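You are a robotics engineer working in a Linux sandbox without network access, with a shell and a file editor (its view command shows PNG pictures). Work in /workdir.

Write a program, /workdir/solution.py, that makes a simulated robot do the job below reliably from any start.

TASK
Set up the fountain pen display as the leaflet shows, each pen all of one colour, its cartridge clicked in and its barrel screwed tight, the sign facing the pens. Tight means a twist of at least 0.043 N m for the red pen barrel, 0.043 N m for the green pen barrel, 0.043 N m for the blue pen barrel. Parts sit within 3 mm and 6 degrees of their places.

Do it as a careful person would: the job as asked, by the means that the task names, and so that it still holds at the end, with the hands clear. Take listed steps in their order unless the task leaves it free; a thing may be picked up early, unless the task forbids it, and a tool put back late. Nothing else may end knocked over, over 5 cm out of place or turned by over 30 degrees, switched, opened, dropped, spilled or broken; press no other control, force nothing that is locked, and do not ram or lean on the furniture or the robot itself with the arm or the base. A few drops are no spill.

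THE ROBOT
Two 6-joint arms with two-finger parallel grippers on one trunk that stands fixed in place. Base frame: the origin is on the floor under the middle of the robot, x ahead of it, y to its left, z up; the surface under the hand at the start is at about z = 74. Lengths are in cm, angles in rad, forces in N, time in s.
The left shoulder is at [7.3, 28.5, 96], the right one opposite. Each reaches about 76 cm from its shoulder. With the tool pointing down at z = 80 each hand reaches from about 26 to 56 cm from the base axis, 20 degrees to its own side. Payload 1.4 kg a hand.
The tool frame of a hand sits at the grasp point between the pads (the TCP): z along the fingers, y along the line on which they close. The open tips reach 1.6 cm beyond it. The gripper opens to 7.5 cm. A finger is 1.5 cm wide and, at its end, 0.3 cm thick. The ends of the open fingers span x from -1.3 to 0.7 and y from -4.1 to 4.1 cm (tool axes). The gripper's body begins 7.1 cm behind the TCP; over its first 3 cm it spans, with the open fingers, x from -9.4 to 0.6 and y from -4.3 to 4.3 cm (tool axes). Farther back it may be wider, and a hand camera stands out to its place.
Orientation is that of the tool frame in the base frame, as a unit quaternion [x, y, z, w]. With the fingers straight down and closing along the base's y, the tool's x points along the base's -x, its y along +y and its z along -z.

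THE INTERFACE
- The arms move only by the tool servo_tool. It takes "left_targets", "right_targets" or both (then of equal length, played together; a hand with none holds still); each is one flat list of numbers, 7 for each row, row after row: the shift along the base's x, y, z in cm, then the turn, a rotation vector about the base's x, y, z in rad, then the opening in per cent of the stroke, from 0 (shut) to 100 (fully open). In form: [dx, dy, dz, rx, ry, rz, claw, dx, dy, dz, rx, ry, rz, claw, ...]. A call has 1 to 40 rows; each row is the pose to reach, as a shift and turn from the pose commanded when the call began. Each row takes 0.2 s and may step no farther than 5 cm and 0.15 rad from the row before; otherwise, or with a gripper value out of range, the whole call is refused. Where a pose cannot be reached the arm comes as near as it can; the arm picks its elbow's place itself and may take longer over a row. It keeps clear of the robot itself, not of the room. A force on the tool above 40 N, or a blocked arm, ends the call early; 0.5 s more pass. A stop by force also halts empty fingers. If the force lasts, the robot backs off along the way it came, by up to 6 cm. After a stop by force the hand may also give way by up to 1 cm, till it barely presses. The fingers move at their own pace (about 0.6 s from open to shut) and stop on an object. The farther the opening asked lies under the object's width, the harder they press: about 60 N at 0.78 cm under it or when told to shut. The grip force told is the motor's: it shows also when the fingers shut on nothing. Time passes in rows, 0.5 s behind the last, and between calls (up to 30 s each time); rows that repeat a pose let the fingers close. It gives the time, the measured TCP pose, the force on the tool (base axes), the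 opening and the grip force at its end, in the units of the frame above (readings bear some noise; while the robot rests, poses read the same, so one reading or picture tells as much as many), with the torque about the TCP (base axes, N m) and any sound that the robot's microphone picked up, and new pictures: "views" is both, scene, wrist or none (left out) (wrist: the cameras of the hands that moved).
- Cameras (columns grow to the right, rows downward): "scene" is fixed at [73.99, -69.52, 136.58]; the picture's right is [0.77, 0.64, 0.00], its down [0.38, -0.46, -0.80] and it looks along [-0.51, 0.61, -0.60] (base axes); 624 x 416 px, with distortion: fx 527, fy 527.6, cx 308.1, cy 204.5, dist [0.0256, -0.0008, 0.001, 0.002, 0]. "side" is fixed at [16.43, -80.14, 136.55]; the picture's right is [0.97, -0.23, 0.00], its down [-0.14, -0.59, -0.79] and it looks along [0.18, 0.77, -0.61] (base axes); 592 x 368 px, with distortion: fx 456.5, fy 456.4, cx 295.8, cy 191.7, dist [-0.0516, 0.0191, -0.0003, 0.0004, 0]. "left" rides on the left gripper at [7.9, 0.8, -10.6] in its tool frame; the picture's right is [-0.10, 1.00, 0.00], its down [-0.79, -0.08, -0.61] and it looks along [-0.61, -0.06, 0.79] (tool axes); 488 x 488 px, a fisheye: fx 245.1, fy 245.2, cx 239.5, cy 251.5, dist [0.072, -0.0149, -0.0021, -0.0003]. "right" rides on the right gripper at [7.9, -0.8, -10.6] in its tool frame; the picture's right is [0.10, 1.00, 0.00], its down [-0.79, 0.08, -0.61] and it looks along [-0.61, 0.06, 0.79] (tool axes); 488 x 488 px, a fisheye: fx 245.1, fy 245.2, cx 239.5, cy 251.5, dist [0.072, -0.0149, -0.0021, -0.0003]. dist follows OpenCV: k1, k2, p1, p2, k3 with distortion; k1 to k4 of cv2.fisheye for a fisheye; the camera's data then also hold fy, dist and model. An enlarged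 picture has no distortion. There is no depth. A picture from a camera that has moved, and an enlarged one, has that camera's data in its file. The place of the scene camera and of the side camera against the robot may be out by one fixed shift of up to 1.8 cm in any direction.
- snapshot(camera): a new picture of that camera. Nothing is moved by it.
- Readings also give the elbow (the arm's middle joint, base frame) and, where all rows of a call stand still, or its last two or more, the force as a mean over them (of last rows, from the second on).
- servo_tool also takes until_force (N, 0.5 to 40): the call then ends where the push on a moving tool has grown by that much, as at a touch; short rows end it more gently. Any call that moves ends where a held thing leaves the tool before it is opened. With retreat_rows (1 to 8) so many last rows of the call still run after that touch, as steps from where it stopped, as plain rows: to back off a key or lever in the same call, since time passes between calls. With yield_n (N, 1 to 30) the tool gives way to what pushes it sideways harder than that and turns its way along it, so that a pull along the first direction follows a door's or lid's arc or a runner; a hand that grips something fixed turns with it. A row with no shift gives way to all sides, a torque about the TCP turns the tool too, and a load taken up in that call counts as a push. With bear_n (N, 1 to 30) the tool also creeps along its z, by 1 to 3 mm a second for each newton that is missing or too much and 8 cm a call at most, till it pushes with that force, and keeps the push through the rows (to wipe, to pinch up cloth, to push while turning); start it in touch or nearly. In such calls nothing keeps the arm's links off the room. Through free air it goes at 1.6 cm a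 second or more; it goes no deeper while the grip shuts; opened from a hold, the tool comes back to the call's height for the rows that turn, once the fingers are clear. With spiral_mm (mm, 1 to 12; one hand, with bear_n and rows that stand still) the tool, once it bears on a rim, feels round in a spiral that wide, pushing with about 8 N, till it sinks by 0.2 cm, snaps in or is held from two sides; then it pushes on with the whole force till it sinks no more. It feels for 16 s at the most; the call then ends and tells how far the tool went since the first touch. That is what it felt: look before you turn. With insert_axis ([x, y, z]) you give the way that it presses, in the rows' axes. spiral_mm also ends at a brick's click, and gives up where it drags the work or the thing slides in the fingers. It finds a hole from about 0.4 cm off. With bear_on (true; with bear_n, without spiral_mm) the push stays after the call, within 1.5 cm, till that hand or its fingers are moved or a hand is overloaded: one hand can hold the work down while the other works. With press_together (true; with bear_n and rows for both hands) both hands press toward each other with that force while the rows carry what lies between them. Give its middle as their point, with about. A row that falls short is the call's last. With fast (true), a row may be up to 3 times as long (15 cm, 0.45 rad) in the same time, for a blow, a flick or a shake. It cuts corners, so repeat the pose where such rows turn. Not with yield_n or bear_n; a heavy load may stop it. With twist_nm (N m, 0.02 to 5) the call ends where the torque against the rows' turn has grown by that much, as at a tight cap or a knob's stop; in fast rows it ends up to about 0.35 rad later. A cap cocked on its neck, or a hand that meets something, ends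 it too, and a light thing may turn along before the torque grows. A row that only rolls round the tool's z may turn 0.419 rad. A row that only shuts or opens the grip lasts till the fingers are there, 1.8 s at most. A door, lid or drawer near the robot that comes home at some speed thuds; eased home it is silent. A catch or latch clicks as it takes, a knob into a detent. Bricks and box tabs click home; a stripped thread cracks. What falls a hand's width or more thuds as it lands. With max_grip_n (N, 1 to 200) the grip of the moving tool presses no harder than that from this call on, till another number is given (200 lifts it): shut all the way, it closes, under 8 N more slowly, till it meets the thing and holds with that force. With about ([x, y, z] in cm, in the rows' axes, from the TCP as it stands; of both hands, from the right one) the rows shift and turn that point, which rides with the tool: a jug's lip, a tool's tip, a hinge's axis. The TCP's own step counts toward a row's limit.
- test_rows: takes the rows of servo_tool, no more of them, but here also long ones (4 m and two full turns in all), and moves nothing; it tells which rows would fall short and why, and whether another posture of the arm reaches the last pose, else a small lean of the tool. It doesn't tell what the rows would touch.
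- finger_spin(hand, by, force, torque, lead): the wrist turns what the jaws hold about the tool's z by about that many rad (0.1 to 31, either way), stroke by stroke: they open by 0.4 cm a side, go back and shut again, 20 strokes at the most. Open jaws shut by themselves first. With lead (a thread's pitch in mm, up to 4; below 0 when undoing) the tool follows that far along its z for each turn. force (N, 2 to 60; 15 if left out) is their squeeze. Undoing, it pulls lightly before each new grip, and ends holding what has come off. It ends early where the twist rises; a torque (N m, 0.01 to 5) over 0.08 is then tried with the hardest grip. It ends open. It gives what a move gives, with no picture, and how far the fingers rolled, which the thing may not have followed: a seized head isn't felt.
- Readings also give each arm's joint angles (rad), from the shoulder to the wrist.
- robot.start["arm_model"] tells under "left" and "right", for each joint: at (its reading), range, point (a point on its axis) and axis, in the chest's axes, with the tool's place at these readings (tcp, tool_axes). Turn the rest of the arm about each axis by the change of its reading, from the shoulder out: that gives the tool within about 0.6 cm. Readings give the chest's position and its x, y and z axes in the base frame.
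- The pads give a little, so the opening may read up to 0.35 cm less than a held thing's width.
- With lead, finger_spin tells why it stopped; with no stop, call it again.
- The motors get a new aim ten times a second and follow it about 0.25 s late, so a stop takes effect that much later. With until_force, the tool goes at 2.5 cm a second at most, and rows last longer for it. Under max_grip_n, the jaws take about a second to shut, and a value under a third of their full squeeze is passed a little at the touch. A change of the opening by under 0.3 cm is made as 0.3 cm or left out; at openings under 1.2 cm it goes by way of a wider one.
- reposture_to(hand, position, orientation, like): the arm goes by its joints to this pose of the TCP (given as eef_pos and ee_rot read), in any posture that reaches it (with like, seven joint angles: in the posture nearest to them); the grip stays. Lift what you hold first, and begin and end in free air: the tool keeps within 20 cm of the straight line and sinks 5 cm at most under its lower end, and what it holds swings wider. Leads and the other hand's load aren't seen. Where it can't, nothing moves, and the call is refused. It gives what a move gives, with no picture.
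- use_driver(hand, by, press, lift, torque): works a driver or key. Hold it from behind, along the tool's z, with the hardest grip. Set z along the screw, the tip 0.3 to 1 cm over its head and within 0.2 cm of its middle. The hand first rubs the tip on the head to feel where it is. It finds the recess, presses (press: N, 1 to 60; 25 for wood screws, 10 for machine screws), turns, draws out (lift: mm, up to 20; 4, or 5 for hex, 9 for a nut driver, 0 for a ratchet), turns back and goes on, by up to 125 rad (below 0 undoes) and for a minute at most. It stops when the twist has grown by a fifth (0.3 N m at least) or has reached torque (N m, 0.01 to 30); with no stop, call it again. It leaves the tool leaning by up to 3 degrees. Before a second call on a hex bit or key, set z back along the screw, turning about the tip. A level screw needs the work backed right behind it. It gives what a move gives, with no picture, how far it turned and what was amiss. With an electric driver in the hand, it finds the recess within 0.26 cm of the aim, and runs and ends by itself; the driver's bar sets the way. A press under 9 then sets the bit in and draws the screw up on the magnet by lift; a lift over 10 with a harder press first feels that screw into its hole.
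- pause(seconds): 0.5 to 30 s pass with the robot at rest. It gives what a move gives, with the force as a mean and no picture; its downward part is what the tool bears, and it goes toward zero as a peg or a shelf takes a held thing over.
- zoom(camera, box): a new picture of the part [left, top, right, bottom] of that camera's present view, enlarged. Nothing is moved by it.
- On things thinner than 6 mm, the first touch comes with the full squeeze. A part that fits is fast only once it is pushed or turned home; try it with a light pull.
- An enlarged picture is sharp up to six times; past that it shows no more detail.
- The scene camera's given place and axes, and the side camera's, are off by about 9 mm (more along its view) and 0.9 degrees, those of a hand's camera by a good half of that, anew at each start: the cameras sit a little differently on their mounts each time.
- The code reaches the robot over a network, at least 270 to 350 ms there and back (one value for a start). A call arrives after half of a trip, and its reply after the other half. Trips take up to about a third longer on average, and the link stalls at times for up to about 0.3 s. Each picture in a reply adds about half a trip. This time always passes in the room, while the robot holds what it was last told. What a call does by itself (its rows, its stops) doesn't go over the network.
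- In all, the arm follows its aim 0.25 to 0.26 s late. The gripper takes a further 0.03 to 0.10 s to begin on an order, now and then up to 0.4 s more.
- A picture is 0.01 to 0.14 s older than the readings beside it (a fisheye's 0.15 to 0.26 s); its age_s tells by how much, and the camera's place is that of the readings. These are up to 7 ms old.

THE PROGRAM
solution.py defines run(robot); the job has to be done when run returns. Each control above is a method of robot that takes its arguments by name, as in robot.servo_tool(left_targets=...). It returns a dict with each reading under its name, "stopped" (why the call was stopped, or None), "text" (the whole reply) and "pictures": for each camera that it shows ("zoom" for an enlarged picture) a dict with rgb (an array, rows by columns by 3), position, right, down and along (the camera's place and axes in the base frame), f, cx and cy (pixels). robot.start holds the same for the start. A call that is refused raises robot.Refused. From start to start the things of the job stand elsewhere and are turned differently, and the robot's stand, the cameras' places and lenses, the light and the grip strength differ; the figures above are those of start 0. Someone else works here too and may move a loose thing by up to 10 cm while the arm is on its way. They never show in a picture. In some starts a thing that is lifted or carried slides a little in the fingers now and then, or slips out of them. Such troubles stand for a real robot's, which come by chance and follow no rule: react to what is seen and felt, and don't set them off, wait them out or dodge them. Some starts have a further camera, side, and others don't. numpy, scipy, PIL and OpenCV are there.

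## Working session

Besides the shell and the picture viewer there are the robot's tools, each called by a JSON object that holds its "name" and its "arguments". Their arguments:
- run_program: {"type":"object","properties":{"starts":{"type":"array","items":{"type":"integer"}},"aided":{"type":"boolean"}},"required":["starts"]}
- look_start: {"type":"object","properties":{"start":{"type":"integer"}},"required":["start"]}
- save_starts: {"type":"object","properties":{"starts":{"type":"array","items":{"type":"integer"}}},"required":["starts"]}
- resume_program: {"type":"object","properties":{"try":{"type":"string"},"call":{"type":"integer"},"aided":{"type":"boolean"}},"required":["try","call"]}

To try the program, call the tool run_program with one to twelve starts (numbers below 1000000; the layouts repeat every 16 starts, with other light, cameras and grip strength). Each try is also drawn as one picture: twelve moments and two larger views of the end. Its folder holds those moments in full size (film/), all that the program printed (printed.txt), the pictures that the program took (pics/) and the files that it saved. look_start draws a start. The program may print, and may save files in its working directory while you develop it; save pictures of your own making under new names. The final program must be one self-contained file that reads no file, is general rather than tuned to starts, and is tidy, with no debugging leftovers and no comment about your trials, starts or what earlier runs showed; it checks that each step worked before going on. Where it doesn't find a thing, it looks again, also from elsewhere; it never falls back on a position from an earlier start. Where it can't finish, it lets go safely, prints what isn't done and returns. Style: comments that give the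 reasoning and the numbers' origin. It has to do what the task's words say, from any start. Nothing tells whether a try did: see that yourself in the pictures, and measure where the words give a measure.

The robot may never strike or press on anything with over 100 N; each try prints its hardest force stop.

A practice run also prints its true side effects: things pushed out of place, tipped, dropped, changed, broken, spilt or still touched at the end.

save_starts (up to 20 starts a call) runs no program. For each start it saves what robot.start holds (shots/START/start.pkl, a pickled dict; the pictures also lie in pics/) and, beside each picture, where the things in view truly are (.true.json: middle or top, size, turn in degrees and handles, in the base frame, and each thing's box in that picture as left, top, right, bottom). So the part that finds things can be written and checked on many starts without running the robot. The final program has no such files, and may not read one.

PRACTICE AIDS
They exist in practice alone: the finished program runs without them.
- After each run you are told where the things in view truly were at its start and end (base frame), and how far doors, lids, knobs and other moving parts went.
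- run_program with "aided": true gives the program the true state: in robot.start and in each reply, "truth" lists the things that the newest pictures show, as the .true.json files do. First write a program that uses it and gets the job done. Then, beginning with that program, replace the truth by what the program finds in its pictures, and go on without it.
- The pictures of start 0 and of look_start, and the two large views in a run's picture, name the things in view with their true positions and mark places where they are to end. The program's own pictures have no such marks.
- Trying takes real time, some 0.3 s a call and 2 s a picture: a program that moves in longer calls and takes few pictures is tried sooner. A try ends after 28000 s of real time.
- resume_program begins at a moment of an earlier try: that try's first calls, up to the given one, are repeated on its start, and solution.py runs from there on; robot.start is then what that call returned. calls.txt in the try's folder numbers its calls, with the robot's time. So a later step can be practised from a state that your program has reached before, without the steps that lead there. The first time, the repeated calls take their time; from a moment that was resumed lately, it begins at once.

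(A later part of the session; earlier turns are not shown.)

```bash
cd /workdir && cat src/40_things.py
```

```text
# ----------------------------------------------------------------------------------------------
# The things. Their sizes are measured off enlarged pictures. Each has its z up when it stands
# as it should, the boxes that it fills, its outline, and the patches by which it is searched for.
# ----------------------------------------------------------------------------------------------

TABLE = 74.0
COLOURS = ("red", "green", "blue")
HERE = np.eye(4)


class Thing:
    plane = 0.0      # height over the table at which its patches show
    patches = []     # (shade, weight, (x from, x to, y from, y to)) in a view from above
    grain = 0.5      # cm for a pixel of that view
    yaws = np.arange(0, 180, 7.5) * DEG  # how the patches may be turned there
    turns = (0, math.pi)                 # and the thing against them
    reach = 1.8      # cm by which its outline may then be off
    marks = []       # (point, shades): where it must show one of these
    sure = 0.7       # the share of its outline that must fit when it is searched for

    def __init__(self, name):
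        self.name, self.node, self.parent, self.known = name, None, None, False

    def pose(self):
        return self.node.value if self.parent is None else self.parent.pose() @ self.node.value

    def nodes(self):
        return [self.node] + ([] if self.parent is None else self.parent.nodes())

    def block(self):
        """The thing on the table that it stands in, or itself."""
        return self.parent.block() if isinstance(self.parent, Thing) else self

    def placed_boxes(self):
        T = self.pose()
        return [(T @ local, low, high) for local, low, high in self.boxes]

    def corners(self):
        return np.vstack([apply(T, box_corners(low, high)) for T, low, high in self.placed_boxes()])

    def middle(self):
        return self.corners().mean(axis=0)

    def outline(self, eye):
        return self.edges

    def resting(self, x, y, yaw):
        """Its pose on the table, when its patches lie at this place."""
        return upright(x, y, TABLE - self.boxes[0][1][2], yaw)

    def settled(self, T):
        """The pose on the table that is nearest to T."""
        return self.resting(T[0, 3], T[1, 3], yaw_of(T))

    def doubt(self, T, shift_cm, yaw):
        """The covariance of its pose while it rests on the table."""
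        return variances(shift_cm, shift_cm, 0.02, 0.0015, 0.0015, yaw)

    def play(self, size):
        """The covariance of a shift by about `size` cm, such as it can make where it is."""
        if self.parent is None:
            return self.doubt(self.pose(), size, size / 8) - self.doubt(self.pose(), 0, 0)
        spread = variances(*[size] * 3, *[size / 6] * 3)
        if not isinstance(self.parent, Thing):  # between two pads it swivels more easily still
            spread += carried(shift(*-PAD) @ self.node.value, variances(0, 0, 0, 0, size / 3, 0))
        return spread


def spot(shade, half_x, half_y, rim):
    """Patches for a rectangle of one shade, with other shades around it."""
    ratio = half_x * half_y / ((half_x + rim) * (half_y + rim) - half_x * half_y)
    return [(shade, 1 + 0.6 * ratio, (-half_x, half_x, -half_y, half_y)),
            (shade, -0.6 * (1 + ratio), (-half_x - rim, half_x + rim, -half_y - rim, half_y + rim))]


class Stand(Thing):
    """Its frame lies in the middle of its top; the pens stand toward -y."""

    SOCKETS = {"red": (-9.2, -2.0), "green": (-3.4, -2.0), "blue": (2.4, -2.0)}
    SLOT, RECESS = (-3.4, 3.6), (8.85, -1.2)
    boxes = [(HERE, (-12.5, -5, -4), (12.5, 5, 0))]
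    plane, patches = 2.5, spot("wood", 12.5, 5, 2.5)
    edges = np.vstack(
        [polygon_edge(rectangle(0, 0, 0, 12.5, 5), ANY, 0.6, 0.6),
         polygon_edge(rectangle(*SLOT, 0, 7.05, 0.23), LIGHTER, 0.6),
         polygon_edge(rectangle(*RECESS, 0, 2.05, 2.05), ANY, 0.4, 0.6)]
        + [polygon_edge(hexagon(x, y, 0, 1.3), LIGHTER, 0.18) for x, y in SOCKETS.values()]
        + [circle_edge((x, y - 2, 0.01), 0.5, unit(to_wood), 12, 0.5) for (x, y), to_wood
           in zip(SOCKETS.values(), [(-0.3, 0.6, 0.1), (0.9, 0.1, 0.1), (0.75, 0.45, -0.5)])])


class NibHolder(Thing):
    """The block that the sign starts in, leaning back in its slot."""

    SIGN = shift(0, 3.5, -1.0) @ spin(0, -3 * DEG)
    boxes = [(HERE, (-8.5, -6, -3.8), (8.5, 6, 0))]
    plane, patches = 3.0, spot("white", 8.5, 6, 2.5)
    marks = [((x, y, 0), ("white",)) for x in (-7, -2.6, 2.6, 7) for y in (-4.5, 0)]
    edges = np.vstack([circle_edge((x, -3, 0), 0.75, LIGHTER, 20, 1.5) for x in (-5.2, 0, 5.2)])

    def outline(self, eye):
        return np.vstack([self.edges, box_edges(eye, *self.boxes[0][1:], 0.5, 0.3)])


class BarrelHolder(Thing):
    """A plate with holes for the cartridges (toward -y) and pegs for the barrels."""

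    PLACES = (-5.2, 0.0, 5.2)
    boxes = [(HERE, (-8.5, -6, -2.0), (8.5, 6, 0))]
    plane, patches = 1.8, spot("white", 8.5, 6, 2.5)
    marks = [((x, 3, z), COLOURS) for x in PLACES for z in (0.7, 1.8, 3)]

    def outline(self, eye):
        plate = box_edges(eye, *self.boxes[0][1:], 0.4, 0.3)
        if self.known:
            return plate
        # While it is searched for, its barrels tell it from the other block.
        return np.vstack([plate] + [flanks(eye - (x, 3, 0), (0.3, 0.77), (5.5, 0.77), ANY, 0.4, 0.6)
                                    + np.r_[x, 3, np.zeros(11)] for x in self.PLACES])


class Leaflet(Thing):
    """A board on an easel, only ever in the way. Its frame lies in its lower edge."""

    BOARD = spin(0, -28 * DEG)
    boxes = [(BOARD, (-21, 0, 0), (21, 0.6, 29.7)), (HERE, (-21, 0, 0), (21, 19.3, 0.5))]
    patches = [("table", 1.0, (-20, 20, -1.6, 0)), ("table", -1.0, (-20, 20, 0, 2.4))]
    yaws, turns, sure = np.arange(-135, -44, 3) * DEG, (0,), 0.4
    edges = polygon_edge(apply(BOARD, [(-21, 0, 0.2), (21, 0, 0.2), (21, 0, 29.7), (-21, 0, 29.7)]), ANY, 1.0)

    def resting(self, x, y, yaw):
        return upright(x, y, TABLE, yaw)


class Part(Thing):
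    """A thing that has to be set in a place: `seat`, in the frame of the thing `base`.

    It is free above its seat from the height `clear` on, and a close fit below `entry`.
    """

    fold = 1        # how many times in a turn about its z it looks the same
    squeeze = 25    # N
    flats = (None, 0, 0)  # the width across its flat sides, the first one's direction, their spacing
    handle = 0.0    # a hand that is to set it in place must hold it above this height
    close_fit = 0.0  # the height on it at which the close fit begins
    leans = inset = None  # for a part that goes in corner first: how it leans, how far in the corner lands
    base = seat = None
    turned = 0

    def seats(self):
        return self.base.pose() @ self.seat @ spin(2, 2 * math.pi * np.arange(self.fold) / self.fold)

    def place(self):
        """The one of its like seats that it is meant for."""
        return self.seats()[self.turned]

    def turn_for(self, seat):
        self.turned = self.turned if seat is None else seat
        return seat is not None

    def tool_over(self, height):
        """The pose of the hand that holds it, when it is this high over its place."""
        return shift(z=height) @ self.place() @ inv(self.node.value)

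    def offset(self):
        """How far the start of its close fit is from where it should end up."""
        return apply(self.pose(), self.close_fit * EZ) - apply(self.place(), self.close_fit * EZ)

    def lies(self):
        return False

    def grip_frame(self):
        """The pose that its grips are counted from."""
        return self.pose()

    def pick_grips(self):
        return self.grips

    def held_by_end(self):
        """Whether a hand holds it from above, as it must to set it in place."""
        T = self.node.value
        return T[2, 2] < 0.1 and abs(T[1, 2]) < 0.3 and apply(inv(T), PAD)[2] > self.handle

    def face(self, direction, width):
        """The way across it, near this direction of its frame, in which the pads come to lie."""
        angle = math.atan2(direction[1], direction[0])
        if width == self.flats[0]:
            angle -= wrap(angle - self.flats[1], self.flats[2])
        return np.array([math.cos(angle), math.sin(angle), 0])


class Rod(Part):
    """A slim part of one colour, with its frame at its lower end."""

    grain, yaws, reach = 0.25, np.arange(0, 180, 15) * DEG, 0.5
    fold = 24

    def __init__(self, colour):
        super().__init__(f"{colour} {self.kind}")
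        self.colour, self.leaving = colour, LEAVING[colour]
        self.patches = spot(colour, (self.dyed[1] - self.dyed[0]) / 2, 0.85 * self.radius, 0.7)
        self.plane = 1.3 * self.radius
        self.marks = [((0, 0, z), (colour,)) for z in np.interp([0.15, 0.3, 0.45, 0.6], [0, 1], self.dyed)]

    def resting(self, x, y, yaw):
        return upright(x, y, TABLE + self.radius, yaw) @ spin(1, math.pi / 2) @ shift(z=-np.mean(self.dyed))

    def settled(self, T):
        middle = apply(T, np.mean(self.dyed) * EZ)
        return pose(swing(T[:3, 2], unit(T[:3, 2] * (1, 1, 0))) @ T[:3, :3],
                    (middle[0], middle[1], TABLE + self.radius)) @ shift(z=-np.mean(self.dyed))

    def doubt(self, T, shift_cm, yaw):
        level = carried(pose(T[:3, :3]), variances(shift_cm, shift_cm, 0.06, 0.015, 0.015, yaw))
        return level + variances(0, 0, 0, 0, 0, 0.3)

    def lies(self):
        return self.parent is None

    def grip_frame(self):
        """Lying, it is gripped from above however it has rolled."""
        T = self.pose()
        return T @ spin(2, math.atan2(-T[2, 1], -T[2, 0])) if self.lies() else T

    def pick_grips(self):
        return self.lying_grips if self.lies() else self.grips


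def post(radius, low, high):
    return HERE, (-radius, -radius, low), (radius, radius, high)


class Nib(Rod):
    """From its point up: nib and feed, the coloured hexagon, a steel collar, the threaded spigot."""

    kind, radius, length, dyed = "nib unit", 0.73, 5.8, (1.86, 4.6)
    FLATS, RIM, COLLAR, SPIGOT = 1.26, 0.775, 4.9, 0.555
    boxes = [post(0.35, 0, 1.86), post(0.64, 1.86, 4.6), post(RIM, 4.6, COLLAR), post(SPIGOT, COLLAR, length)]
    fold, squeeze = 6, 45
    clear, entry, close_fit, handle = 3.1, 1.24, 1.86, 4.5
    grips = all_round(top_grips(COLLAR + 0.12, 2 * SPIGOT), 24, fold)
    lying_grips = table_grips([(2.7, 0), (3.5, 0.6)], radius, FLATS)

    def outline(self, eye):
        low, high = self.dyed
        ridges = hexagon(0, 0, 0, self.FLATS)
        facing = (ridges + np.roll(ridges, -1, axis=0)) / 2
        shown = facing @ eye > (self.FLATS / 2) ** 2
        above = eye[2] > self.length + 0.3 * math.hypot(eye[0], eye[1])
        parts = [flanks(eye, (self.COLLAR, self.SPIGOT), (self.length, self.SPIGOT), ANY, 0.15, 0.7),
                 flanks(eye, (high, self.RIM), (self.COLLAR, self.RIM), ANY, 0.1, 0.5),
                 near_arc(eye, self.COLLAR, self.RIM, None if above else EZ, ANY, 0.4, 4.0 if above else 2.1),
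                 near_arc(eye, self.length, self.SPIGOT, None if above else EZ, ANY, 0.5, 6.2 if above else 2.1),
                 near_arc(eye, high, self.RIM if eye[2] > high else 0.66, EZ, self.leaving)]
        for k, (ridge, after) in enumerate(zip(ridges, np.roll(ridges, -1, axis=0))):
            if shown[k] != shown[k - 1]:
                parts.append(line_edge(ridge + (low + 0.2) * EZ, ridge + (high - 0.3) * EZ, ridge, self.leaving, 0.13))
            # The hexagon ends in a short chamfer. Seen from the point, its colour ends at the far side.
            if shown[k] == (eye[2] > low - 0.1 * norm(eye)):
                parts.append(line_edge(0.9 * ridge + low * EZ, 0.9 * after + low * EZ, -EZ, self.leaving, 0.15))
        if above:
            parts.append(circle_edge((0, 0, self.length), 0.37, LIGHTER, 16))
        return np.vstack(parts)

    def roll_in(self, view, T, hidden):
        """By how much it is turned about its axis against T, in the camera's frame, or None.

        The outline hardly tells, but the hexagon's faces differ in shade.
        """
        eye = inv(T)[:3, 3]
        degrees = round(math.atan2(eye[1], eye[0]) / DEG) + np.arange(-52, 53)
        z, angle = np.meshgrid(np.linspace(self.dyed[0] + 0.2, self.dyed[1] - 0.3, 16), degrees * DEG)
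        points = np.stack([self.radius * np.cos(angle), self.radius * np.sin(angle), z], -1)
        uv = view.pixels(apply(T, points))
        seen = view.shows(uv) & ~hidden(points.reshape(-1, 3), eye).reshape(z.shape)
        level, score = np.log(view.sample(uv, 1.0) + 14), np.zeros(60)
        for k in range(3, len(degrees) - 3):
            both = seen[k - 3] & seen[k + 3]
            if both.sum() >= 4:
                step = np.median((level[k + 3] - level[k - 3])[both], axis=0)
                score[degrees[k] % 60] += math.tanh(norm(step) / 0.4)
        best = int(score.argmax())
        score = np.roll(score, 30 - best)
        if score[30] < 0.06 + 1.6 * np.delete(score, np.arange(22, 39)).max():
            return None
        peak = np.maximum(score[24:37] - score[30] / 2, 0)
        return (best - 30 + np.average(np.arange(-6, 7), weights=peak)) * DEG


class Tube(Rod):
    """A round part: coloured, with a pale band."""

    def outline(self, eye):
        r, (below, above) = self.radius, self.band
        parts = [flanks(eye, low, high, self.leaving, self.length / 28) for low, high in self.sides]
        parts += [near_arc(eye, below, r, EZ, self.leaving), near_arc(eye, above, r, -EZ, self.leaving)]
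        for way, (z, radius) in ((-1, self.sides[0][0]), (1, self.sides[-1][1])):
            facing = way * (eye[2] - z) > 0
            parts.append(near_arc(-eye if facing else eye, z, radius, way * EZ, self.leaving, 0.7))
        return np.vstack(parts)


class Cartridge(Tube):
    kind, radius, length, dyed, band = "cartridge", 0.35, 3.8, (0, 3.8), (3.02, 3.35)
    sides = [((0.0, 0.23), (0.22, radius)), ((0.22, radius), (3.02, radius)), ((3.35, radius), (3.8, 0.3))]
    boxes = [post(radius, 0, length)]
    in_holder = (-3, -1)
    clear = entry = 0.9
    seat = shift(z=Nib.length - entry)
    grips = all_round(top_grips(2.1, 2 * radius), 24, 24)
    lying_grips = table_grips([(0.7, 0)], radius, 2 * radius)


class Barrel(Tube):
    kind, radius, length, dyed, band = "barrel", 0.775, 8.4, (0, 8.4), (5.8, 6.13)
    sides = [((0.0, radius), (5.8, radius)), ((6.13, radius), (7.85, 0.63)), ((7.85, 0.63), (8.4, 0.39))]
    boxes = [post(radius, 0, length)]
    in_holder, squeeze = (3, 0), 40
    THREAD = 0.3  # it comes to rest this far over the collar, and is drawn down in three turns
    seat, entry = shift(z=Nib.COLLAR + THREAD), Nib.length - Nib.COLLAR - THREAD
    clear = entry + Cartridge.length - Cartridge.entry
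    turning_grips = top_grips(4.4, 2 * radius)
    grips = all_round(turning_grips, 24, 24)
    lying_grips = table_grips([(2.4, 0), (1.2, 0.5)], radius, 2 * radius)


class Sign(Part):
    """Its frame lies in its lower edge; the print faces -y."""

    LOW, HIGH = (-7, -0.2, 0), (7, 0.2, 7.5)
    boxes = [(HERE, LOW, HIGH)]
    flats = (0.4, math.pi / 2, math.pi)
    clear = entry = 1.2
    seat = shift(*Stand.SLOT, -entry)
    squeeze, leans, inset = 50, np.array([8, 3, 0.8]) * DEG, np.array([0.4, 0.22])
    grips = all_round([Grip(shift(x=x) @ grip.T, 0.4, grip.cost + (x / 6) ** 2, True)
                       for x in (-5.5, -3, 0, 3, 5.5) for grip in top_grips(5.3, 0.4)]
                      + [Grip(shift(x=-5.4) @ from_the_top(5, tilt), 0.4, 3, True) for tilt in (68, 78, 90, -30)], 2, 1)

    def pick_grips(self):
        """Out of easy reach it is pinched askew, and comes into line as it leaves the slot."""
        return self.grips + [grip.askew(apply(grip.T, (0, 0, 0.9)), 0, angle, 1 + (angle / 14) ** 2)
                             for grip in self.grips for angle in (-10, 10, -17, 17, -24, 24)]

    def outline(self, eye):
        return box_edges(eye, self.LOW, self.HIGH, 0.35)


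class Bottle(Part):
    """Its frame lies in the middle of its base."""

    SHOULDER, CAP, TOP, ROUND = 4.0, 1.3, 5.6, 0.3
    LABEL = [(-1.38, -2, 1.57), (1.38, -2, 1.57), (1.38, -2, 3.33), (-1.38, -2, 3.33)]
    boxes = [post(2, 0, SHOULDER), post(CAP, SHOULDER, TOP)]
    plane, grain, reach = 2.5, 0.4, 0.9
    yaws, turns = (0,), np.arange(0, 90, 22.5) * DEG
    patches = [("table", -1.0, (-2, 2, -2, 2)), ("table", 0.9, (-5.5, 5.5, -5.5, 5.5)), ("dark", 0.5, (-2, 2, -2, 2))]
    marks = [(corner, ("dark", "white", "blue")) for corner in rectangle(0, 0, SHOULDER, 1.3, 1.3)]
    fold, flats, sure = 4, (4.0, 0, math.pi / 2), 0.6
    clear = entry = 1.2
    seat = shift(*Stand.RECESS, -entry)
    leans, inset = np.array([6, 6, 0]) * DEG, np.array([0.35, 0.35])
    grips = all_round(top_grips(1.8, 4.0), 4, fold) + all_round(top_grips(SHOULDER + 0.25, 2 * CAP, 0.7), 24, fold)

    def outline(self, eye):
        labels = [polygon_edge(apply(turned, self.LABEL), -LIGHTER, 0.25)
                  for turned in spin(2, np.arange(4) * math.pi / 2) if unit(eye - 2.5 * EZ) @ turned[:3, 1] < -0.35]
        inner = 2 - self.ROUND
        body = skyline(eye, (-inner, -inner, self.ROUND), (inner, inner, self.SHOULDER - self.ROUND), self.ROUND, LIGHTER, 0.3)
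        body = body[~Boxes(self.boxes[1:]).hide(body[:, :3], eye, -0.05)]
        cap = np.vstack([circle_edge((0, 0, self.TOP - 0.05), self.CAP, ANY, 20),
                         flanks(eye, (self.SHOULDER + 0.1, self.CAP), (self.TOP - 0.1, self.CAP), ANY, 0.25)])
        # Against the dark glass the dark cap hardly shows.
        behind = cap[:, :3] + 20 * unit(cap[:, :3] - eye)
        cap[Boxes(self.boxes[:1]).hide(behind, eye, 0.0), 12] = 0.2
        return np.vstack(labels + [body, cap])
```

```bash
cd /workdir && cat src/50_arm.py src/60_world.py
```

```text
# ----------------------------------------------------------------------------------------------
# An arm: moving it exactly in spite of soft joints, and knowing where its hand truly is.
# ----------------------------------------------------------------------------------------------


class Trouble(Exception):
    """A step did not go as planned; the job looks again and tries anew."""


class Arm:
    # Measured on the joints: stiffness (N m / rad), the lag by sliding friction, and the play
    # between motor and link (rad).
    STIFFNESS = np.array([80, 80, 80, 10, 10, 10.0])
    FRICTION = np.array([4, 8, 5, 5, 6, 5]) * 1e-3
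    PLAY = np.array([3, 0.5, 2.5, 2.5, 2, 0.5]) * 1e-3
    # What the readings miss beyond a fixed offset drifts with the posture, by about this much.
    DRIFT = np.array([2, 3, 3, 4, 3, 3]) * 1e-3
    # Measured with the cameras: the joints read up to 8 degrees off. The readings make up for most
    # of that as if the arm's foot stood up to 2 cm aside, but by no more than 0.13 rad in any joint.
    ERRORS = (variances(*np.array([2, 2, 2, 3.5, 2.5, 4]) * DEG), variances(1.1, 0.7, 0.6, 0.01, 0.016, 0.012),
              0.15 ** 2 + variances(*[0.05] * 6))

    def __init__(self, robot, side, belief):
        self.robot, self.name, self.belief = robot, side, belief
        self.chain = Chain(robot.start, side)
        self.lens = View(robot.start["pictures"][side])
        self.q = (np.array(robot.start["arm_model"][side]["at"])[Chain.JOINTS] - self.chain.zero) * self.chain.sign
        self.told_mount = inv(self.chain.fk(self.q)) @ self.lens.told
        self.offset, self.foot, self.cap = (belief.add(np.zeros(6), spread) for spread in self.ERRORS)
        self.drift = belief.add(np.zeros(6), variances(*self.DRIFT))
        self.mount = belief.add(self.told_mount, variances(0.4, 0.4, 0.4, 0.007, 0.007, 0.007))
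        self.aim, self.sag, self.heading, self.slack = self.q.copy(), np.zeros(6), np.zeros(6), np.zeros(6)
        self.gap = self.opening = STROKE
        self.held, self.reply, self.target = None, robot.start, self.q

    # Where it is.

    def error(self, q):
        """How far the links stand off the readings q."""
        fixed = self.offset.value
        back = self.chain.carry(q + fixed, self.foot.value - np.r_[np.zeros(5), fixed[0]])
        excess = np.abs(back / (0.13 * np.exp(self.cap.value))).max(axis=-1, keepdims=True)
        return fixed + self.drift.value + back / np.maximum(excess, 1)

    def unsettle(self, share):
        """Doubt what has been learnt about the joints again, by a share of the first doubt."""
        for node, spread in zip((self.offset, self.foot, self.cap), self.ERRORS):
            self.belief.loosen(node, share ** 2 * spread)

    def readings(self, angles, rounds=8):
        """What the motors read when the links stand at these angles."""
        q = angles - self.offset.value
        for _ in range(rounds):
            q = angles - self.error(q)
        return q

    def angles(self):
        return self.q + self.slack + self.error(self.q)

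    def pose(self):
        return self.chain.fk(self.angles())

    def camera(self):
        return self.pose() @ self.mount.value

    def nodes(self):
        return [self.offset, self.foot, self.cap, self.drift]

    def camera_nodes(self):
        return self.nodes() + [self.mount]

    def solve(self, T):
        """The links' true angles for tool poses, and the room left to their and the motors' limits."""
        angles = self.chain.ik(T)
        return angles, np.minimum(self.chain.room(angles) + 0.03, self.chain.room(self.readings(angles, 2)))

    def balls(self, angles, gap, load=None):
        """The centres and radii of the balls that fill the hand with its load, then the limbs."""
        frames = self.chain.frames(angles)
        groups = [(frames[6], hand_balls(gap) if load is None else np.vstack([load, hand_balls(gap)]))]
        groups += [(frames[k], np.array(LIMBS[k])) for k in (3, 2, 1)]
        return (np.concatenate([apply(T, b[:, :3]) for T, b in groups], axis=-2),
                np.concatenate([b[:, 3] for _, b in groups]))

    def hulls(self):
        centres, radii = self.balls(self.angles(), self.gap)
        cube = box_corners((-0.8,) * 3, (0.8,) * 3)
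        count = 5 + sum(map(len, LIMBS.values()))
        return ([apply(self.pose(), corners) for corners in hand_hulls(self.gap)],
                [c + r * cube for c, r in zip(centres[-count:], radii[-count:])])

    def read(self, reply):
        """The joint readings are noisy but the tool's place is not, so that place corrects them."""
        q = (np.array(reply[self.name + "_joint angles"])[Chain.JOINTS] - self.chain.zero) * self.chain.sign
        place = self.chain.fk(q)[:3, 3]
        J = self.chain.jacobian(q, place)[:3]
        self.q = q + J.T @ np.linalg.solve(J @ J.T + 25 * np.eye(3), reply[self.name + "_eef_pos"] - place)
        self.gap, self.reply = reply[self.name + "_finger_gap"], reply

    def note_picture(self, view):
        self.q = self.chain.ik(view.told @ inv(self.told_mount))

    # Moving it.

    def rows(self, aims):
        start, rows = self.chain.fk(self.aim), []
        for T in self.chain.fk(aims):
            rows += [*(T[:3, 3] - start[:3, 3]), *rotvec(T[:3, :3] @ start[:3, :3].T), 100 * self.opening / STROKE]
        return {self.name + "_targets": [float(v) for v in rows]}

    def send(self, aims, **options):
        """Play the motors' aims, one a row."""
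        for first in range(0, len(aims), 40):
            chunk, before = np.array(aims[first:first + 40]), self.q
            self.read(self.robot.servo_tool(**self.rows(chunk), **options))
            self.aim = chunk[-1]
            self.age(np.abs(self.q - before).max())
            if self.reply["stopped"] or "short by" in self.reply["text"]:
                self.aim = self.q + self.sag
                raise Trouble(f"the {self.name} arm did not get there: {self.reply['stopped'] or 'no room'}")

    def age(self, moved):
        keep = math.exp(-moved / 0.8 - (0.02 if moved > 0.003 else 0.001))
        self.drift.value = self.drift.value * keep
        self.belief.loosen(self.drift, variances(*self.DRIFT) * (1 - keep ** 2), keep)
        self.belief.loosen(self.cap, variances(*[0.03] * 6) * (1 - keep ** 2))
        if self.held is not None:
            self.belief.loosen(self.held.node, variances(0.005, 0.002, 0.005, 0.0005, 0.001, 0.0005))

    def follow(self, path, push=0.0, free=True, **options):
        """Take the links along a path of true angles, one point a row.

        Each motor is aimed ahead by its friction and play. `push` is a further aim (for each row
        or for all) that makes the hand press. Only a free move tells how the arm sags.
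        """
        last, aims = self.angles(), []
        push = np.broadcast_to(push, (len(path), 6))
        for angles, extra in zip(path, push):
            step = angles - last
            self.heading = np.where(np.abs(step) > 4e-4, np.sign(step), self.heading)
            self.slack = np.where(np.abs(step) > 4e-4, -self.heading * self.PLAY, self.slack)
            aims.append(self.readings(angles - self.slack) + self.heading * self.FRICTION + self.sag + extra)
            last = angles
        travelled = np.abs(np.diff(np.vstack([self.angles(), path]), axis=0)).sum(axis=0)
        self.target = last
        self.send(self.spaced(aims), **options)
        if free:
            self.sag += np.where(travelled > 0.012, 0.7 * np.clip(last - self.angles(), -0.03, 0.03), 0)

    def spaced(self, aims):
        """Put in rows wherever a step would pass the servo's limit of 5 cm and 0.15 rad."""
        out = [self.aim]
        for aim in aims:
            step, last = np.abs(gap_between(self.chain.fk(out[-1]), self.chain.fk(aim))), out[-1]
            n = 1 + int(max(norm(step[:3]) / 4.2, norm(step[3:]) / 0.125))
            out += [last + (aim - last) * k / n for k in range(1, n + 1)]
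        return out[1:]

    def sweep(self, a, b):
        """A path by the joints that starts and ends gently, so that the servo cuts no corner."""
        length = np.linalg.norm(np.diff(self.chain.fk(np.linspace(a, b, 8))[:, :3, 3], axis=0), axis=1).sum()
        n = 2 + int(max(length / 2.8, np.abs(b - a).max() / 0.1))
        part = np.arange(1, n + 1) / n
        return a + np.outer(0.5 * part + 0.25 * (1 - np.cos(math.pi * part)), b - a)

    def line(self, goal, start=None, step=0.6):
        """A straight path of the tool, `step` cm a row."""
        start = self.pose() if start is None else start
        way = gap_between(start, goal)
        n = 1 + int(max(norm(way[:3]), 12 * norm(way[3:])) / step)
        path, room = self.solve(np.array([nudge(start, way * k / n) for k in range(1, n + 1)]))
        if room.min() < -0.05:
            raise Trouble(f"the {self.name} arm cannot reach along its way")
        return path

    def move(self, goal, step=0.6, free=True):
        self.follow(self.line(goal, step=step), free=free)

    def come_down(self, goal, back, free=True):
        """Arrive at a pose from `back` (a shift) before it, with every joint sliding as it stops.

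        A joint that has stuck jumps by some millimetres at the hand when it breaks loose, but
        one that slides stops within half a millimetre of where it did before. So a joint that
        would hardly move on the way in is first drawn back a little.
        """
        start = shift(*back) @ goal
        path = self.line(goal, start, 0.4)
        first = self.solve(start)[0]
        way = path[-1] - first
        swerve = np.where(way < -0.003, 1, -1) * np.maximum(0.014 - np.abs(way), 0)
        fade = np.clip(1 - np.arange(1, len(path) + 1) / max(1, len(path) - 1), 0, 1)
        lead = self.line(start, step=0.9)
        lead[-1] += swerve
        self.follow(np.vstack([lead, lead[-1:], path + np.outer(fade, swerve)]), free=free)

    def bend_for(self, force, point, angles=None):
        """The further aim with which the springy joints press with a force at a point."""
        J = self.chain.jacobian(self.angles() if angles is None else angles, point)
        return J[:3].T @ force / 100 / self.STIFFNESS

    def press(self, forces, point):
        """Stay where the hand is and push down at a point, with one force for each row."""
        self.follow(np.tile(self.angles(), (len(forces), 1)), np.outer(forces, self.bend_for(-EZ, point)), False)

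    def push_along(self, poses, forces, point, **options):
        """Go through tool poses, one a row, pressing at a point with a force for each."""
        path, room = self.solve(poses)
        if room.min() < -0.05:
            raise Trouble(f"the {self.name} arm cannot reach along its way")
        forces = np.broadcast_to(forces, (len(path), 3))
        self.follow(path, [self.bend_for(force, point, angles) for force, angles in zip(forces, path)], False, **options)

    def heard(self):
        return "heard:" in self.reply["text"] and any(word in self.reply["text"] for word in ("snap", "click"))

    def grip(self, opening, force=200):
        self.opening = float(np.clip(opening, 0, STROKE))
        self.send([self.aim] * (2 if opening > 0 else 4), max_grip_n=force)

    def can_follow(self, path):
        """Whether the robot's own guard lets the arm along a path."""
        aims = self.readings(path[::-1][::1 + len(path) // 40][::-1]) + self.sag
        return "fall short" not in self.robot.test_rows(**self.rows(aims))["text"]


# ----------------------------------------------------------------------------------------------
# The world as the robot believes it to be, and looking at it.
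# ----------------------------------------------------------------------------------------------


class FixedCamera:
    def __init__(self, robot, name, belief):
        self.name, self.lens = name, View(robot.start["pictures"][name])
        self.mount = belief.add(self.lens.told, variances(1.2, 1.2, 1.7, 0.014, 0.014, 0.014))

    def camera(self):
        return self.mount.value

    def camera_nodes(self):
        return [self.mount]


class World:
    AREA = (14, 84, -62, 62)  # the part of the table that the arms can get at: x and y, from and to

    def __init__(self, robot):
        self.robot, self.belief = robot, Belief()
        self.arms = [Arm(robot, side, self.belief) for side in ("left", "right")]
        self.fixed = [FixedCamera(robot, name, self.belief) for name in ("scene", "side")
                      if name in robot.start["pictures"]]
        self.stand, self.leaflet = Stand("stand"), Leaflet("leaflet")
        self.nib_holder, self.barrel_holder = NibHolder("nib holder"), BarrelHolder("barrel holder")
        self.sign, self.bottle = Sign("sign"), Bottle("bottle")
        self.nibs, self.cartridges, self.barrels = ({c: kind(c) for c in COLOURS} for kind in (Nib, Cartridge, Barrel))
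        self.things = [self.stand, self.nib_holder, self.barrel_holder, self.leaflet, self.sign, self.bottle,
                       *self.nibs.values(), *self.cartridges.values(), *self.barrels.values()]
        for thing in self.things:
            thing.node = self.belief.add(HERE, np.eye(6))
        self.sign.base = self.bottle.base = self.stand
        for colour, nib in self.nibs.items():
            nib.base, nib.seat = self.stand, shift(*Stand.SOCKETS[colour], -Nib.clear)
            self.cartridges[colour].base = self.barrels[colour].base = nib
        self.table_colour = {}
        for eye in self.arms + self.fixed:
            self.prepare(eye, eye.lens)
            self.table_colour[eye] = self.sample_table(eye, eye.lens)

    def other(self, arm):
        return self.arms[1 - self.arms.index(arm)]

    def known(self, but=()):
        return [thing for thing in self.things if thing.known and thing not in but]

    def put(self, thing, parent, T, spread):
        """Take a thing to be at T in its parent's frame, whatever was believed before."""
        thing.parent, thing.known = parent, True
        self.belief.reset(thing.node, T, spread)

    def attach(self, thing, parent):
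        """From now on a thing moves with this parent (None for the table)."""
        if parent is None:
            self.belief.restate(thing.node, thing.pose, thing.nodes())
        else:
            self.belief.restate(thing.node, lambda: inv(parent.pose()) @ thing.pose(), thing.nodes() + parent.nodes())
        thing.parent = parent

    def sample_table(self, eye, view):
        """The table's colour in a camera: the median of what is greenish where the table must be."""
        grid = np.array([(x, y, TABLE) for x in range(30, 64, 2) for y in range(-44, 45, 2)])
        uv = view.pixels(apply(inv(eye.camera()), grid))
        rgb = view.sample(uv[view.shows(uv)])
        greenish = rgb[(rgb[:, 1] > 1.12 * rgb[:, 0]) & (rgb[:, 1] > rgb[:, 2])]
        return np.median(greenish if len(greenish) > 20 else rgb, axis=0)

    def prepare(self, eye, view, holder=None):
        """Mark what the robot hides in a picture. The hand that holds what is looked at may well
        be behind it, and is left to cover()."""
        into = inv(eye.camera())
        view.hidden[:] = 0
        for arm in self.arms:
            hand, limbs = arm.hulls()
            doubt = math.sqrt(np.trace(self.belief.predict(
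                lambda: inv(eye.camera()) @ arm.pose(), eye.camera_nodes() + arm.nodes())[1][:3, :3]))
            if arm is eye or arm is not holder:
                view.hide([apply(into, corners) for corners in hand], 0.05 + min(doubt, 1.0))
            if arm is not eye:
                view.hide([apply(into, corners) for corners in limbs], min(doubt, 1.0))

    def picture(self, eye, points=None, margin=1.0):
        """A new picture, enlarged to show these points if any are given."""
        if points is None:
            view = View(self.robot.snapshot(camera=eye.name)["pictures"][eye.name])
        else:
            P, size = apply(inv(eye.camera()), points), eye.lens.size
            uv = np.clip(eye.lens.pixels(P), 0, size)
            span = np.ptp(uv, axis=0) + 2 * margin * eye.lens.f / np.linalg.norm(P, axis=1).mean()
            half = size * np.clip((span / size).max(), 1 / 6, 0.7) / 2
            middle = np.clip((uv.min(axis=0) + uv.max(axis=0)) / 2, half, size - half)
            box = [int(v) for v in np.r_[middle - half, middle + half]]
            view = View(self.robot.zoom(camera=eye.name, box=box)["pictures"]["zoom"])
        if eye in self.arms:
            eye.note_picture(view)
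        return view

    def cover(self, thing, T):
        """A test of which points of a thing at T the other things hide."""
        boxes = [(inv(T) @ B, low, high) for other in self.known([thing]) for B, low, high in other.placed_boxes()
                 if other is not thing.parent or isinstance(thing, Part)]
        if thing.known and thing.parent in self.arms:
            boxes += [(inv(thing.node.value), hull.min(axis=0), hull.max(axis=0)) for hull in hand_hulls(thing.parent.gap)]
        return lambda points, eye: Boxes(boxes).hide(points, eye, 0.04) if boxes else np.zeros(len(points), bool)

    def expect(self, eye, thing):
        """A thing's pose in a camera's frame, and its covariance."""
        T, spread = self.belief.predict(lambda: inv(eye.camera()) @ thing.pose(), eye.camera_nodes() + thing.nodes())
        return T, spread + Belief.FLOOR

    def learn(self, eye, thing, fit):
        self.belief.update(lambda: inv(eye.camera()) @ thing.pose(), eye.camera_nodes() + thing.nodes(), fit)

    def fit(self, eye, view, thing, widen):
        """Fit a thing where it is expected; with `widen`, also nearby in case it has shifted."""
        (T, spread), cover = self.expect(eye, thing), self.cover(thing, thing.pose())
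        fit = fit_outline(view, thing.outline, T, spread, hidden=cover)
        if widen and fit.seen >= 14 and fit.agree < 0.8:
            play = thing.play(0.5)
            wider = max((fit_outline(view, thing.outline, T, spread + play, guess, 0.35, cover)
                         for guess in likely_poses(view, thing.outline, T, spread + play, cover)), key=lambda f: f.score)
            if wider.seen >= 14 and wider.agree > max(fit.agree + 0.12, 0.66):
                self.belief.loosen(thing.node, play)
                return wider
        return fit

    def observe(self, eye, view, thing, least=0.6, widen=True):
        """Learn from a picture where a thing is. True if it is seen, False if it should show and
        does not, None if too little of it could show."""
        self.prepare(eye, view, thing.parent)
        fit = self.fit(eye, view, thing, widen)
        if fit.seen < 14:
            return None
        # Past the fingers that hold it by its end, a hand's own camera misjudges a nib unit's turn.
        if (isinstance(thing, Nib) and fit.agree > 0.5 and thing.parent is not self.stand
                and not (thing.parent is eye and thing.held_by_end())):
            cover = self.cover(thing, thing.pose())
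            roll = thing.roll_in(view, fit.T, cover)
            if roll is not None:
                self.belief.loosen(thing.node, variances(0, 0, 0, 0, 0, roll / 2))
                self.learn(eye, thing, Fit(fit.T, np.eye(6)[5:] / 0.02, np.array([roll / 0.02])))
                fit = fit_outline(view, thing.outline, *self.expect(eye, thing), fit.T @ spin(2, roll), hidden=cover)
        if fit.agree < least:
            return False
        self.learn(eye, thing, fit)
        return True

    def touch(self, part, height):
        """Learn that a part rests this high over its seat."""
        def read():
            return inv(part.place()) @ part.pose()
        T = read()
        self.belief.update(read, part.nodes() + part.base.nodes(),
                           Fit(T, np.eye(6)[2:3] / 0.06, np.array([(height - T[2, 3]) / 0.06])))

    def doubt_between(self, a, b, point=(0, 0, 0)):
        """The covariance of a's pose against b, at a point of a."""
        return self.belief.predict(lambda: inv(b.pose()) @ a.pose() @ shift(*point), a.nodes() + b.nodes())[1]

    def see_fingers(self, arm, view):
        """The fingers in the hand's own picture tell how its camera is mounted."""
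        def read():
            return inv(arm.mount.value)
        T, spread = self.belief.predict(read, [arm.mount])
        view.hidden[:] = 0
        edges = finger_edges(arm.gap)
        fit = fit_outline(view, lambda eye: edges, T, spread + Belief.FLOOR)
        if fit.agree > 0.6:
            self.belief.update(read, [arm.mount], fit)
        return fit

    def from_above(self, eye, view, height, grain):
        """A grid over the table at some height, and the shade that the picture shows at each point."""
        x0, x1, y0, y1 = self.AREA
        x, y = np.meshgrid(np.arange(x0, x1, grain), np.arange(y0, y1, grain))
        uv = view.pixels(apply(inv(eye.camera()), np.stack([x, y, np.full(x.shape, TABLE + height)], -1)))
        return x, y, view.shades(uv, self.table_colour[eye])

    def candidates(self, eye, view, thing, count):
        """The likeliest places and turns of a thing on the table, from its patches."""
        self.prepare(eye, view)
        view.hide([apply(inv(eye.camera()) @ T, box_corners(low, high)) for other in self.known([thing])
                   for T, low, high in other.placed_boxes()], 0.1)
        x, y, shades = self.from_above(eye, view, thing.plane, thing.grain)
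        self.prepare(eye, view)
        # The table top is convex: what lies outside the hull of its colour is floor and room.
        green = cv2.erode((shades == SHADES.index("table")).astype(np.uint8), np.ones((5, 5)))
        _, labels, stats, _ = cv2.connectedComponentsWithStats(green)
        if len(stats) < 2:
            return []
        large = 1 + np.flatnonzero(stats[1:, 4] > 0.08 * stats[1:, 4].max())
        top = cv2.fillConvexPoly(np.zeros_like(green), cv2.convexHull(cv2.findNonZero(
            np.isin(labels, large).astype(np.uint8))), 1)
        unseen = (shades == SHADES.index("unseen")) | (cv2.dilate(top, np.ones((5, 5))) == 0)
        layers = {shade: np.where(unseen, 0.7 if shade == "table" else 0.2, shades == SHADES.index(shade))
                  .astype(np.float32) for shade, _, _ in thing.patches}
        size = math.ceil(1.2 * np.abs([area for _, _, area in thing.patches]).max() / thing.grain) + 3
        u, v = np.meshgrid(*[np.arange(-size, size + 1) * thing.grain] * 2)
        best, best_yaw = np.full(x.shape, -9, np.float32), np.zeros(x.shape)
        for yaw in thing.yaws:
            a, b = u * math.cos(yaw) + v * math.sin(yaw), v * math.cos(yaw) - u * math.sin(yaw)
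            kernels = dict.fromkeys(layers, 0.0)
            for shade, weight, (a0, a1, b0, b1) in thing.patches:
                inside = (a >= a0) & (a <= a1) & (b >= b0) & (b <= b1)
                kernels[shade] = kernels[shade] + weight * inside / inside.sum()
            score = sum(cv2.filter2D(layers[shade], -1, kernel.astype(np.float32)) for shade, kernel in kernels.items())
            best_yaw[score > best] = yaw
            best = np.maximum(best, score)
        found = []
        while len(found) < count and best.max() > 0.33:
            k = np.unravel_index(best.argmax(), best.shape)
            found.append((x[k], y[k], best_yaw[k], float(best[k])))
            best[np.hypot(x - x[k], y - y[k]) < 0.45 * size * thing.grain] = -9
        return found

    def marked(self, eye, view, thing, T):
        """The share of a thing's visible marks that have their shade, when it is at T in the camera's frame."""
        if not thing.marks:
            return 1.0
        shades = view.shades(view.pixels(apply(T, [point for point, _ in thing.marks])), self.table_colour[eye])
        hits = [SHADES[k] in allowed for k, (_, allowed) in zip(shades, thing.marks) if SHADES[k] != "unseen"]
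        return float(np.mean(hits)) if hits else 0.0

    def search(self, eye, view, thing, least):
        """Look for a thing anywhere on the table. Its best fit, or None."""
        camera = self.belief.predict(eye.camera, eye.camera_nodes())[1]
        into, places, best = inv(eye.camera()), self.candidates(eye, view, thing, 3), Fit(HERE)
        # The patches place a thing only roughly, so the fit starts from several sides of that.
        for k in range(7):
            aside = (0, 0) if k == 0 else thing.reach * np.array([math.cos(2.1 * k + k // 4), math.sin(2.1 * k + k // 4)])
            for (x, y, yaw, score), turned in itertools.product(places, thing.turns):
                if k and score < 0.6 * places[0][3]:
                    continue
                T = thing.resting(x + aside[0], y + aside[1], yaw + turned)
                spread = thing.doubt(T, 2.0, 0.2) + carried(into @ T, camera) + Belief.FLOOR
                fit = fit_outline(view, thing.outline, into @ T, spread, None, thing.reach, self.cover(thing, T))
                if fit.agree > least and fit.score > best.score and self.marked(eye, view, thing, fit.T) >= 0.5:
                    best = fit
            if best.agree > 0.9:
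                break
        return best if best.count > 20 else None

    def surprise(self, eye, thing, fit):
        return self.belief.surprise(lambda: inv(eye.camera()) @ thing.pose(), eye.camera_nodes() + thing.nodes(), fit)

    def locate(self, eye, view, thing):
        """Search for a thing and take it to be where it is found."""
        fit = self.search(eye, view, thing, thing.sure)
        if fit is not None:
            T = thing.settled(eye.camera() @ fit.T)
            self.put(thing, None, T, thing.doubt(T, 10, 0.5))
            self.learn(eye, thing, fit)
        return fit is not None
```

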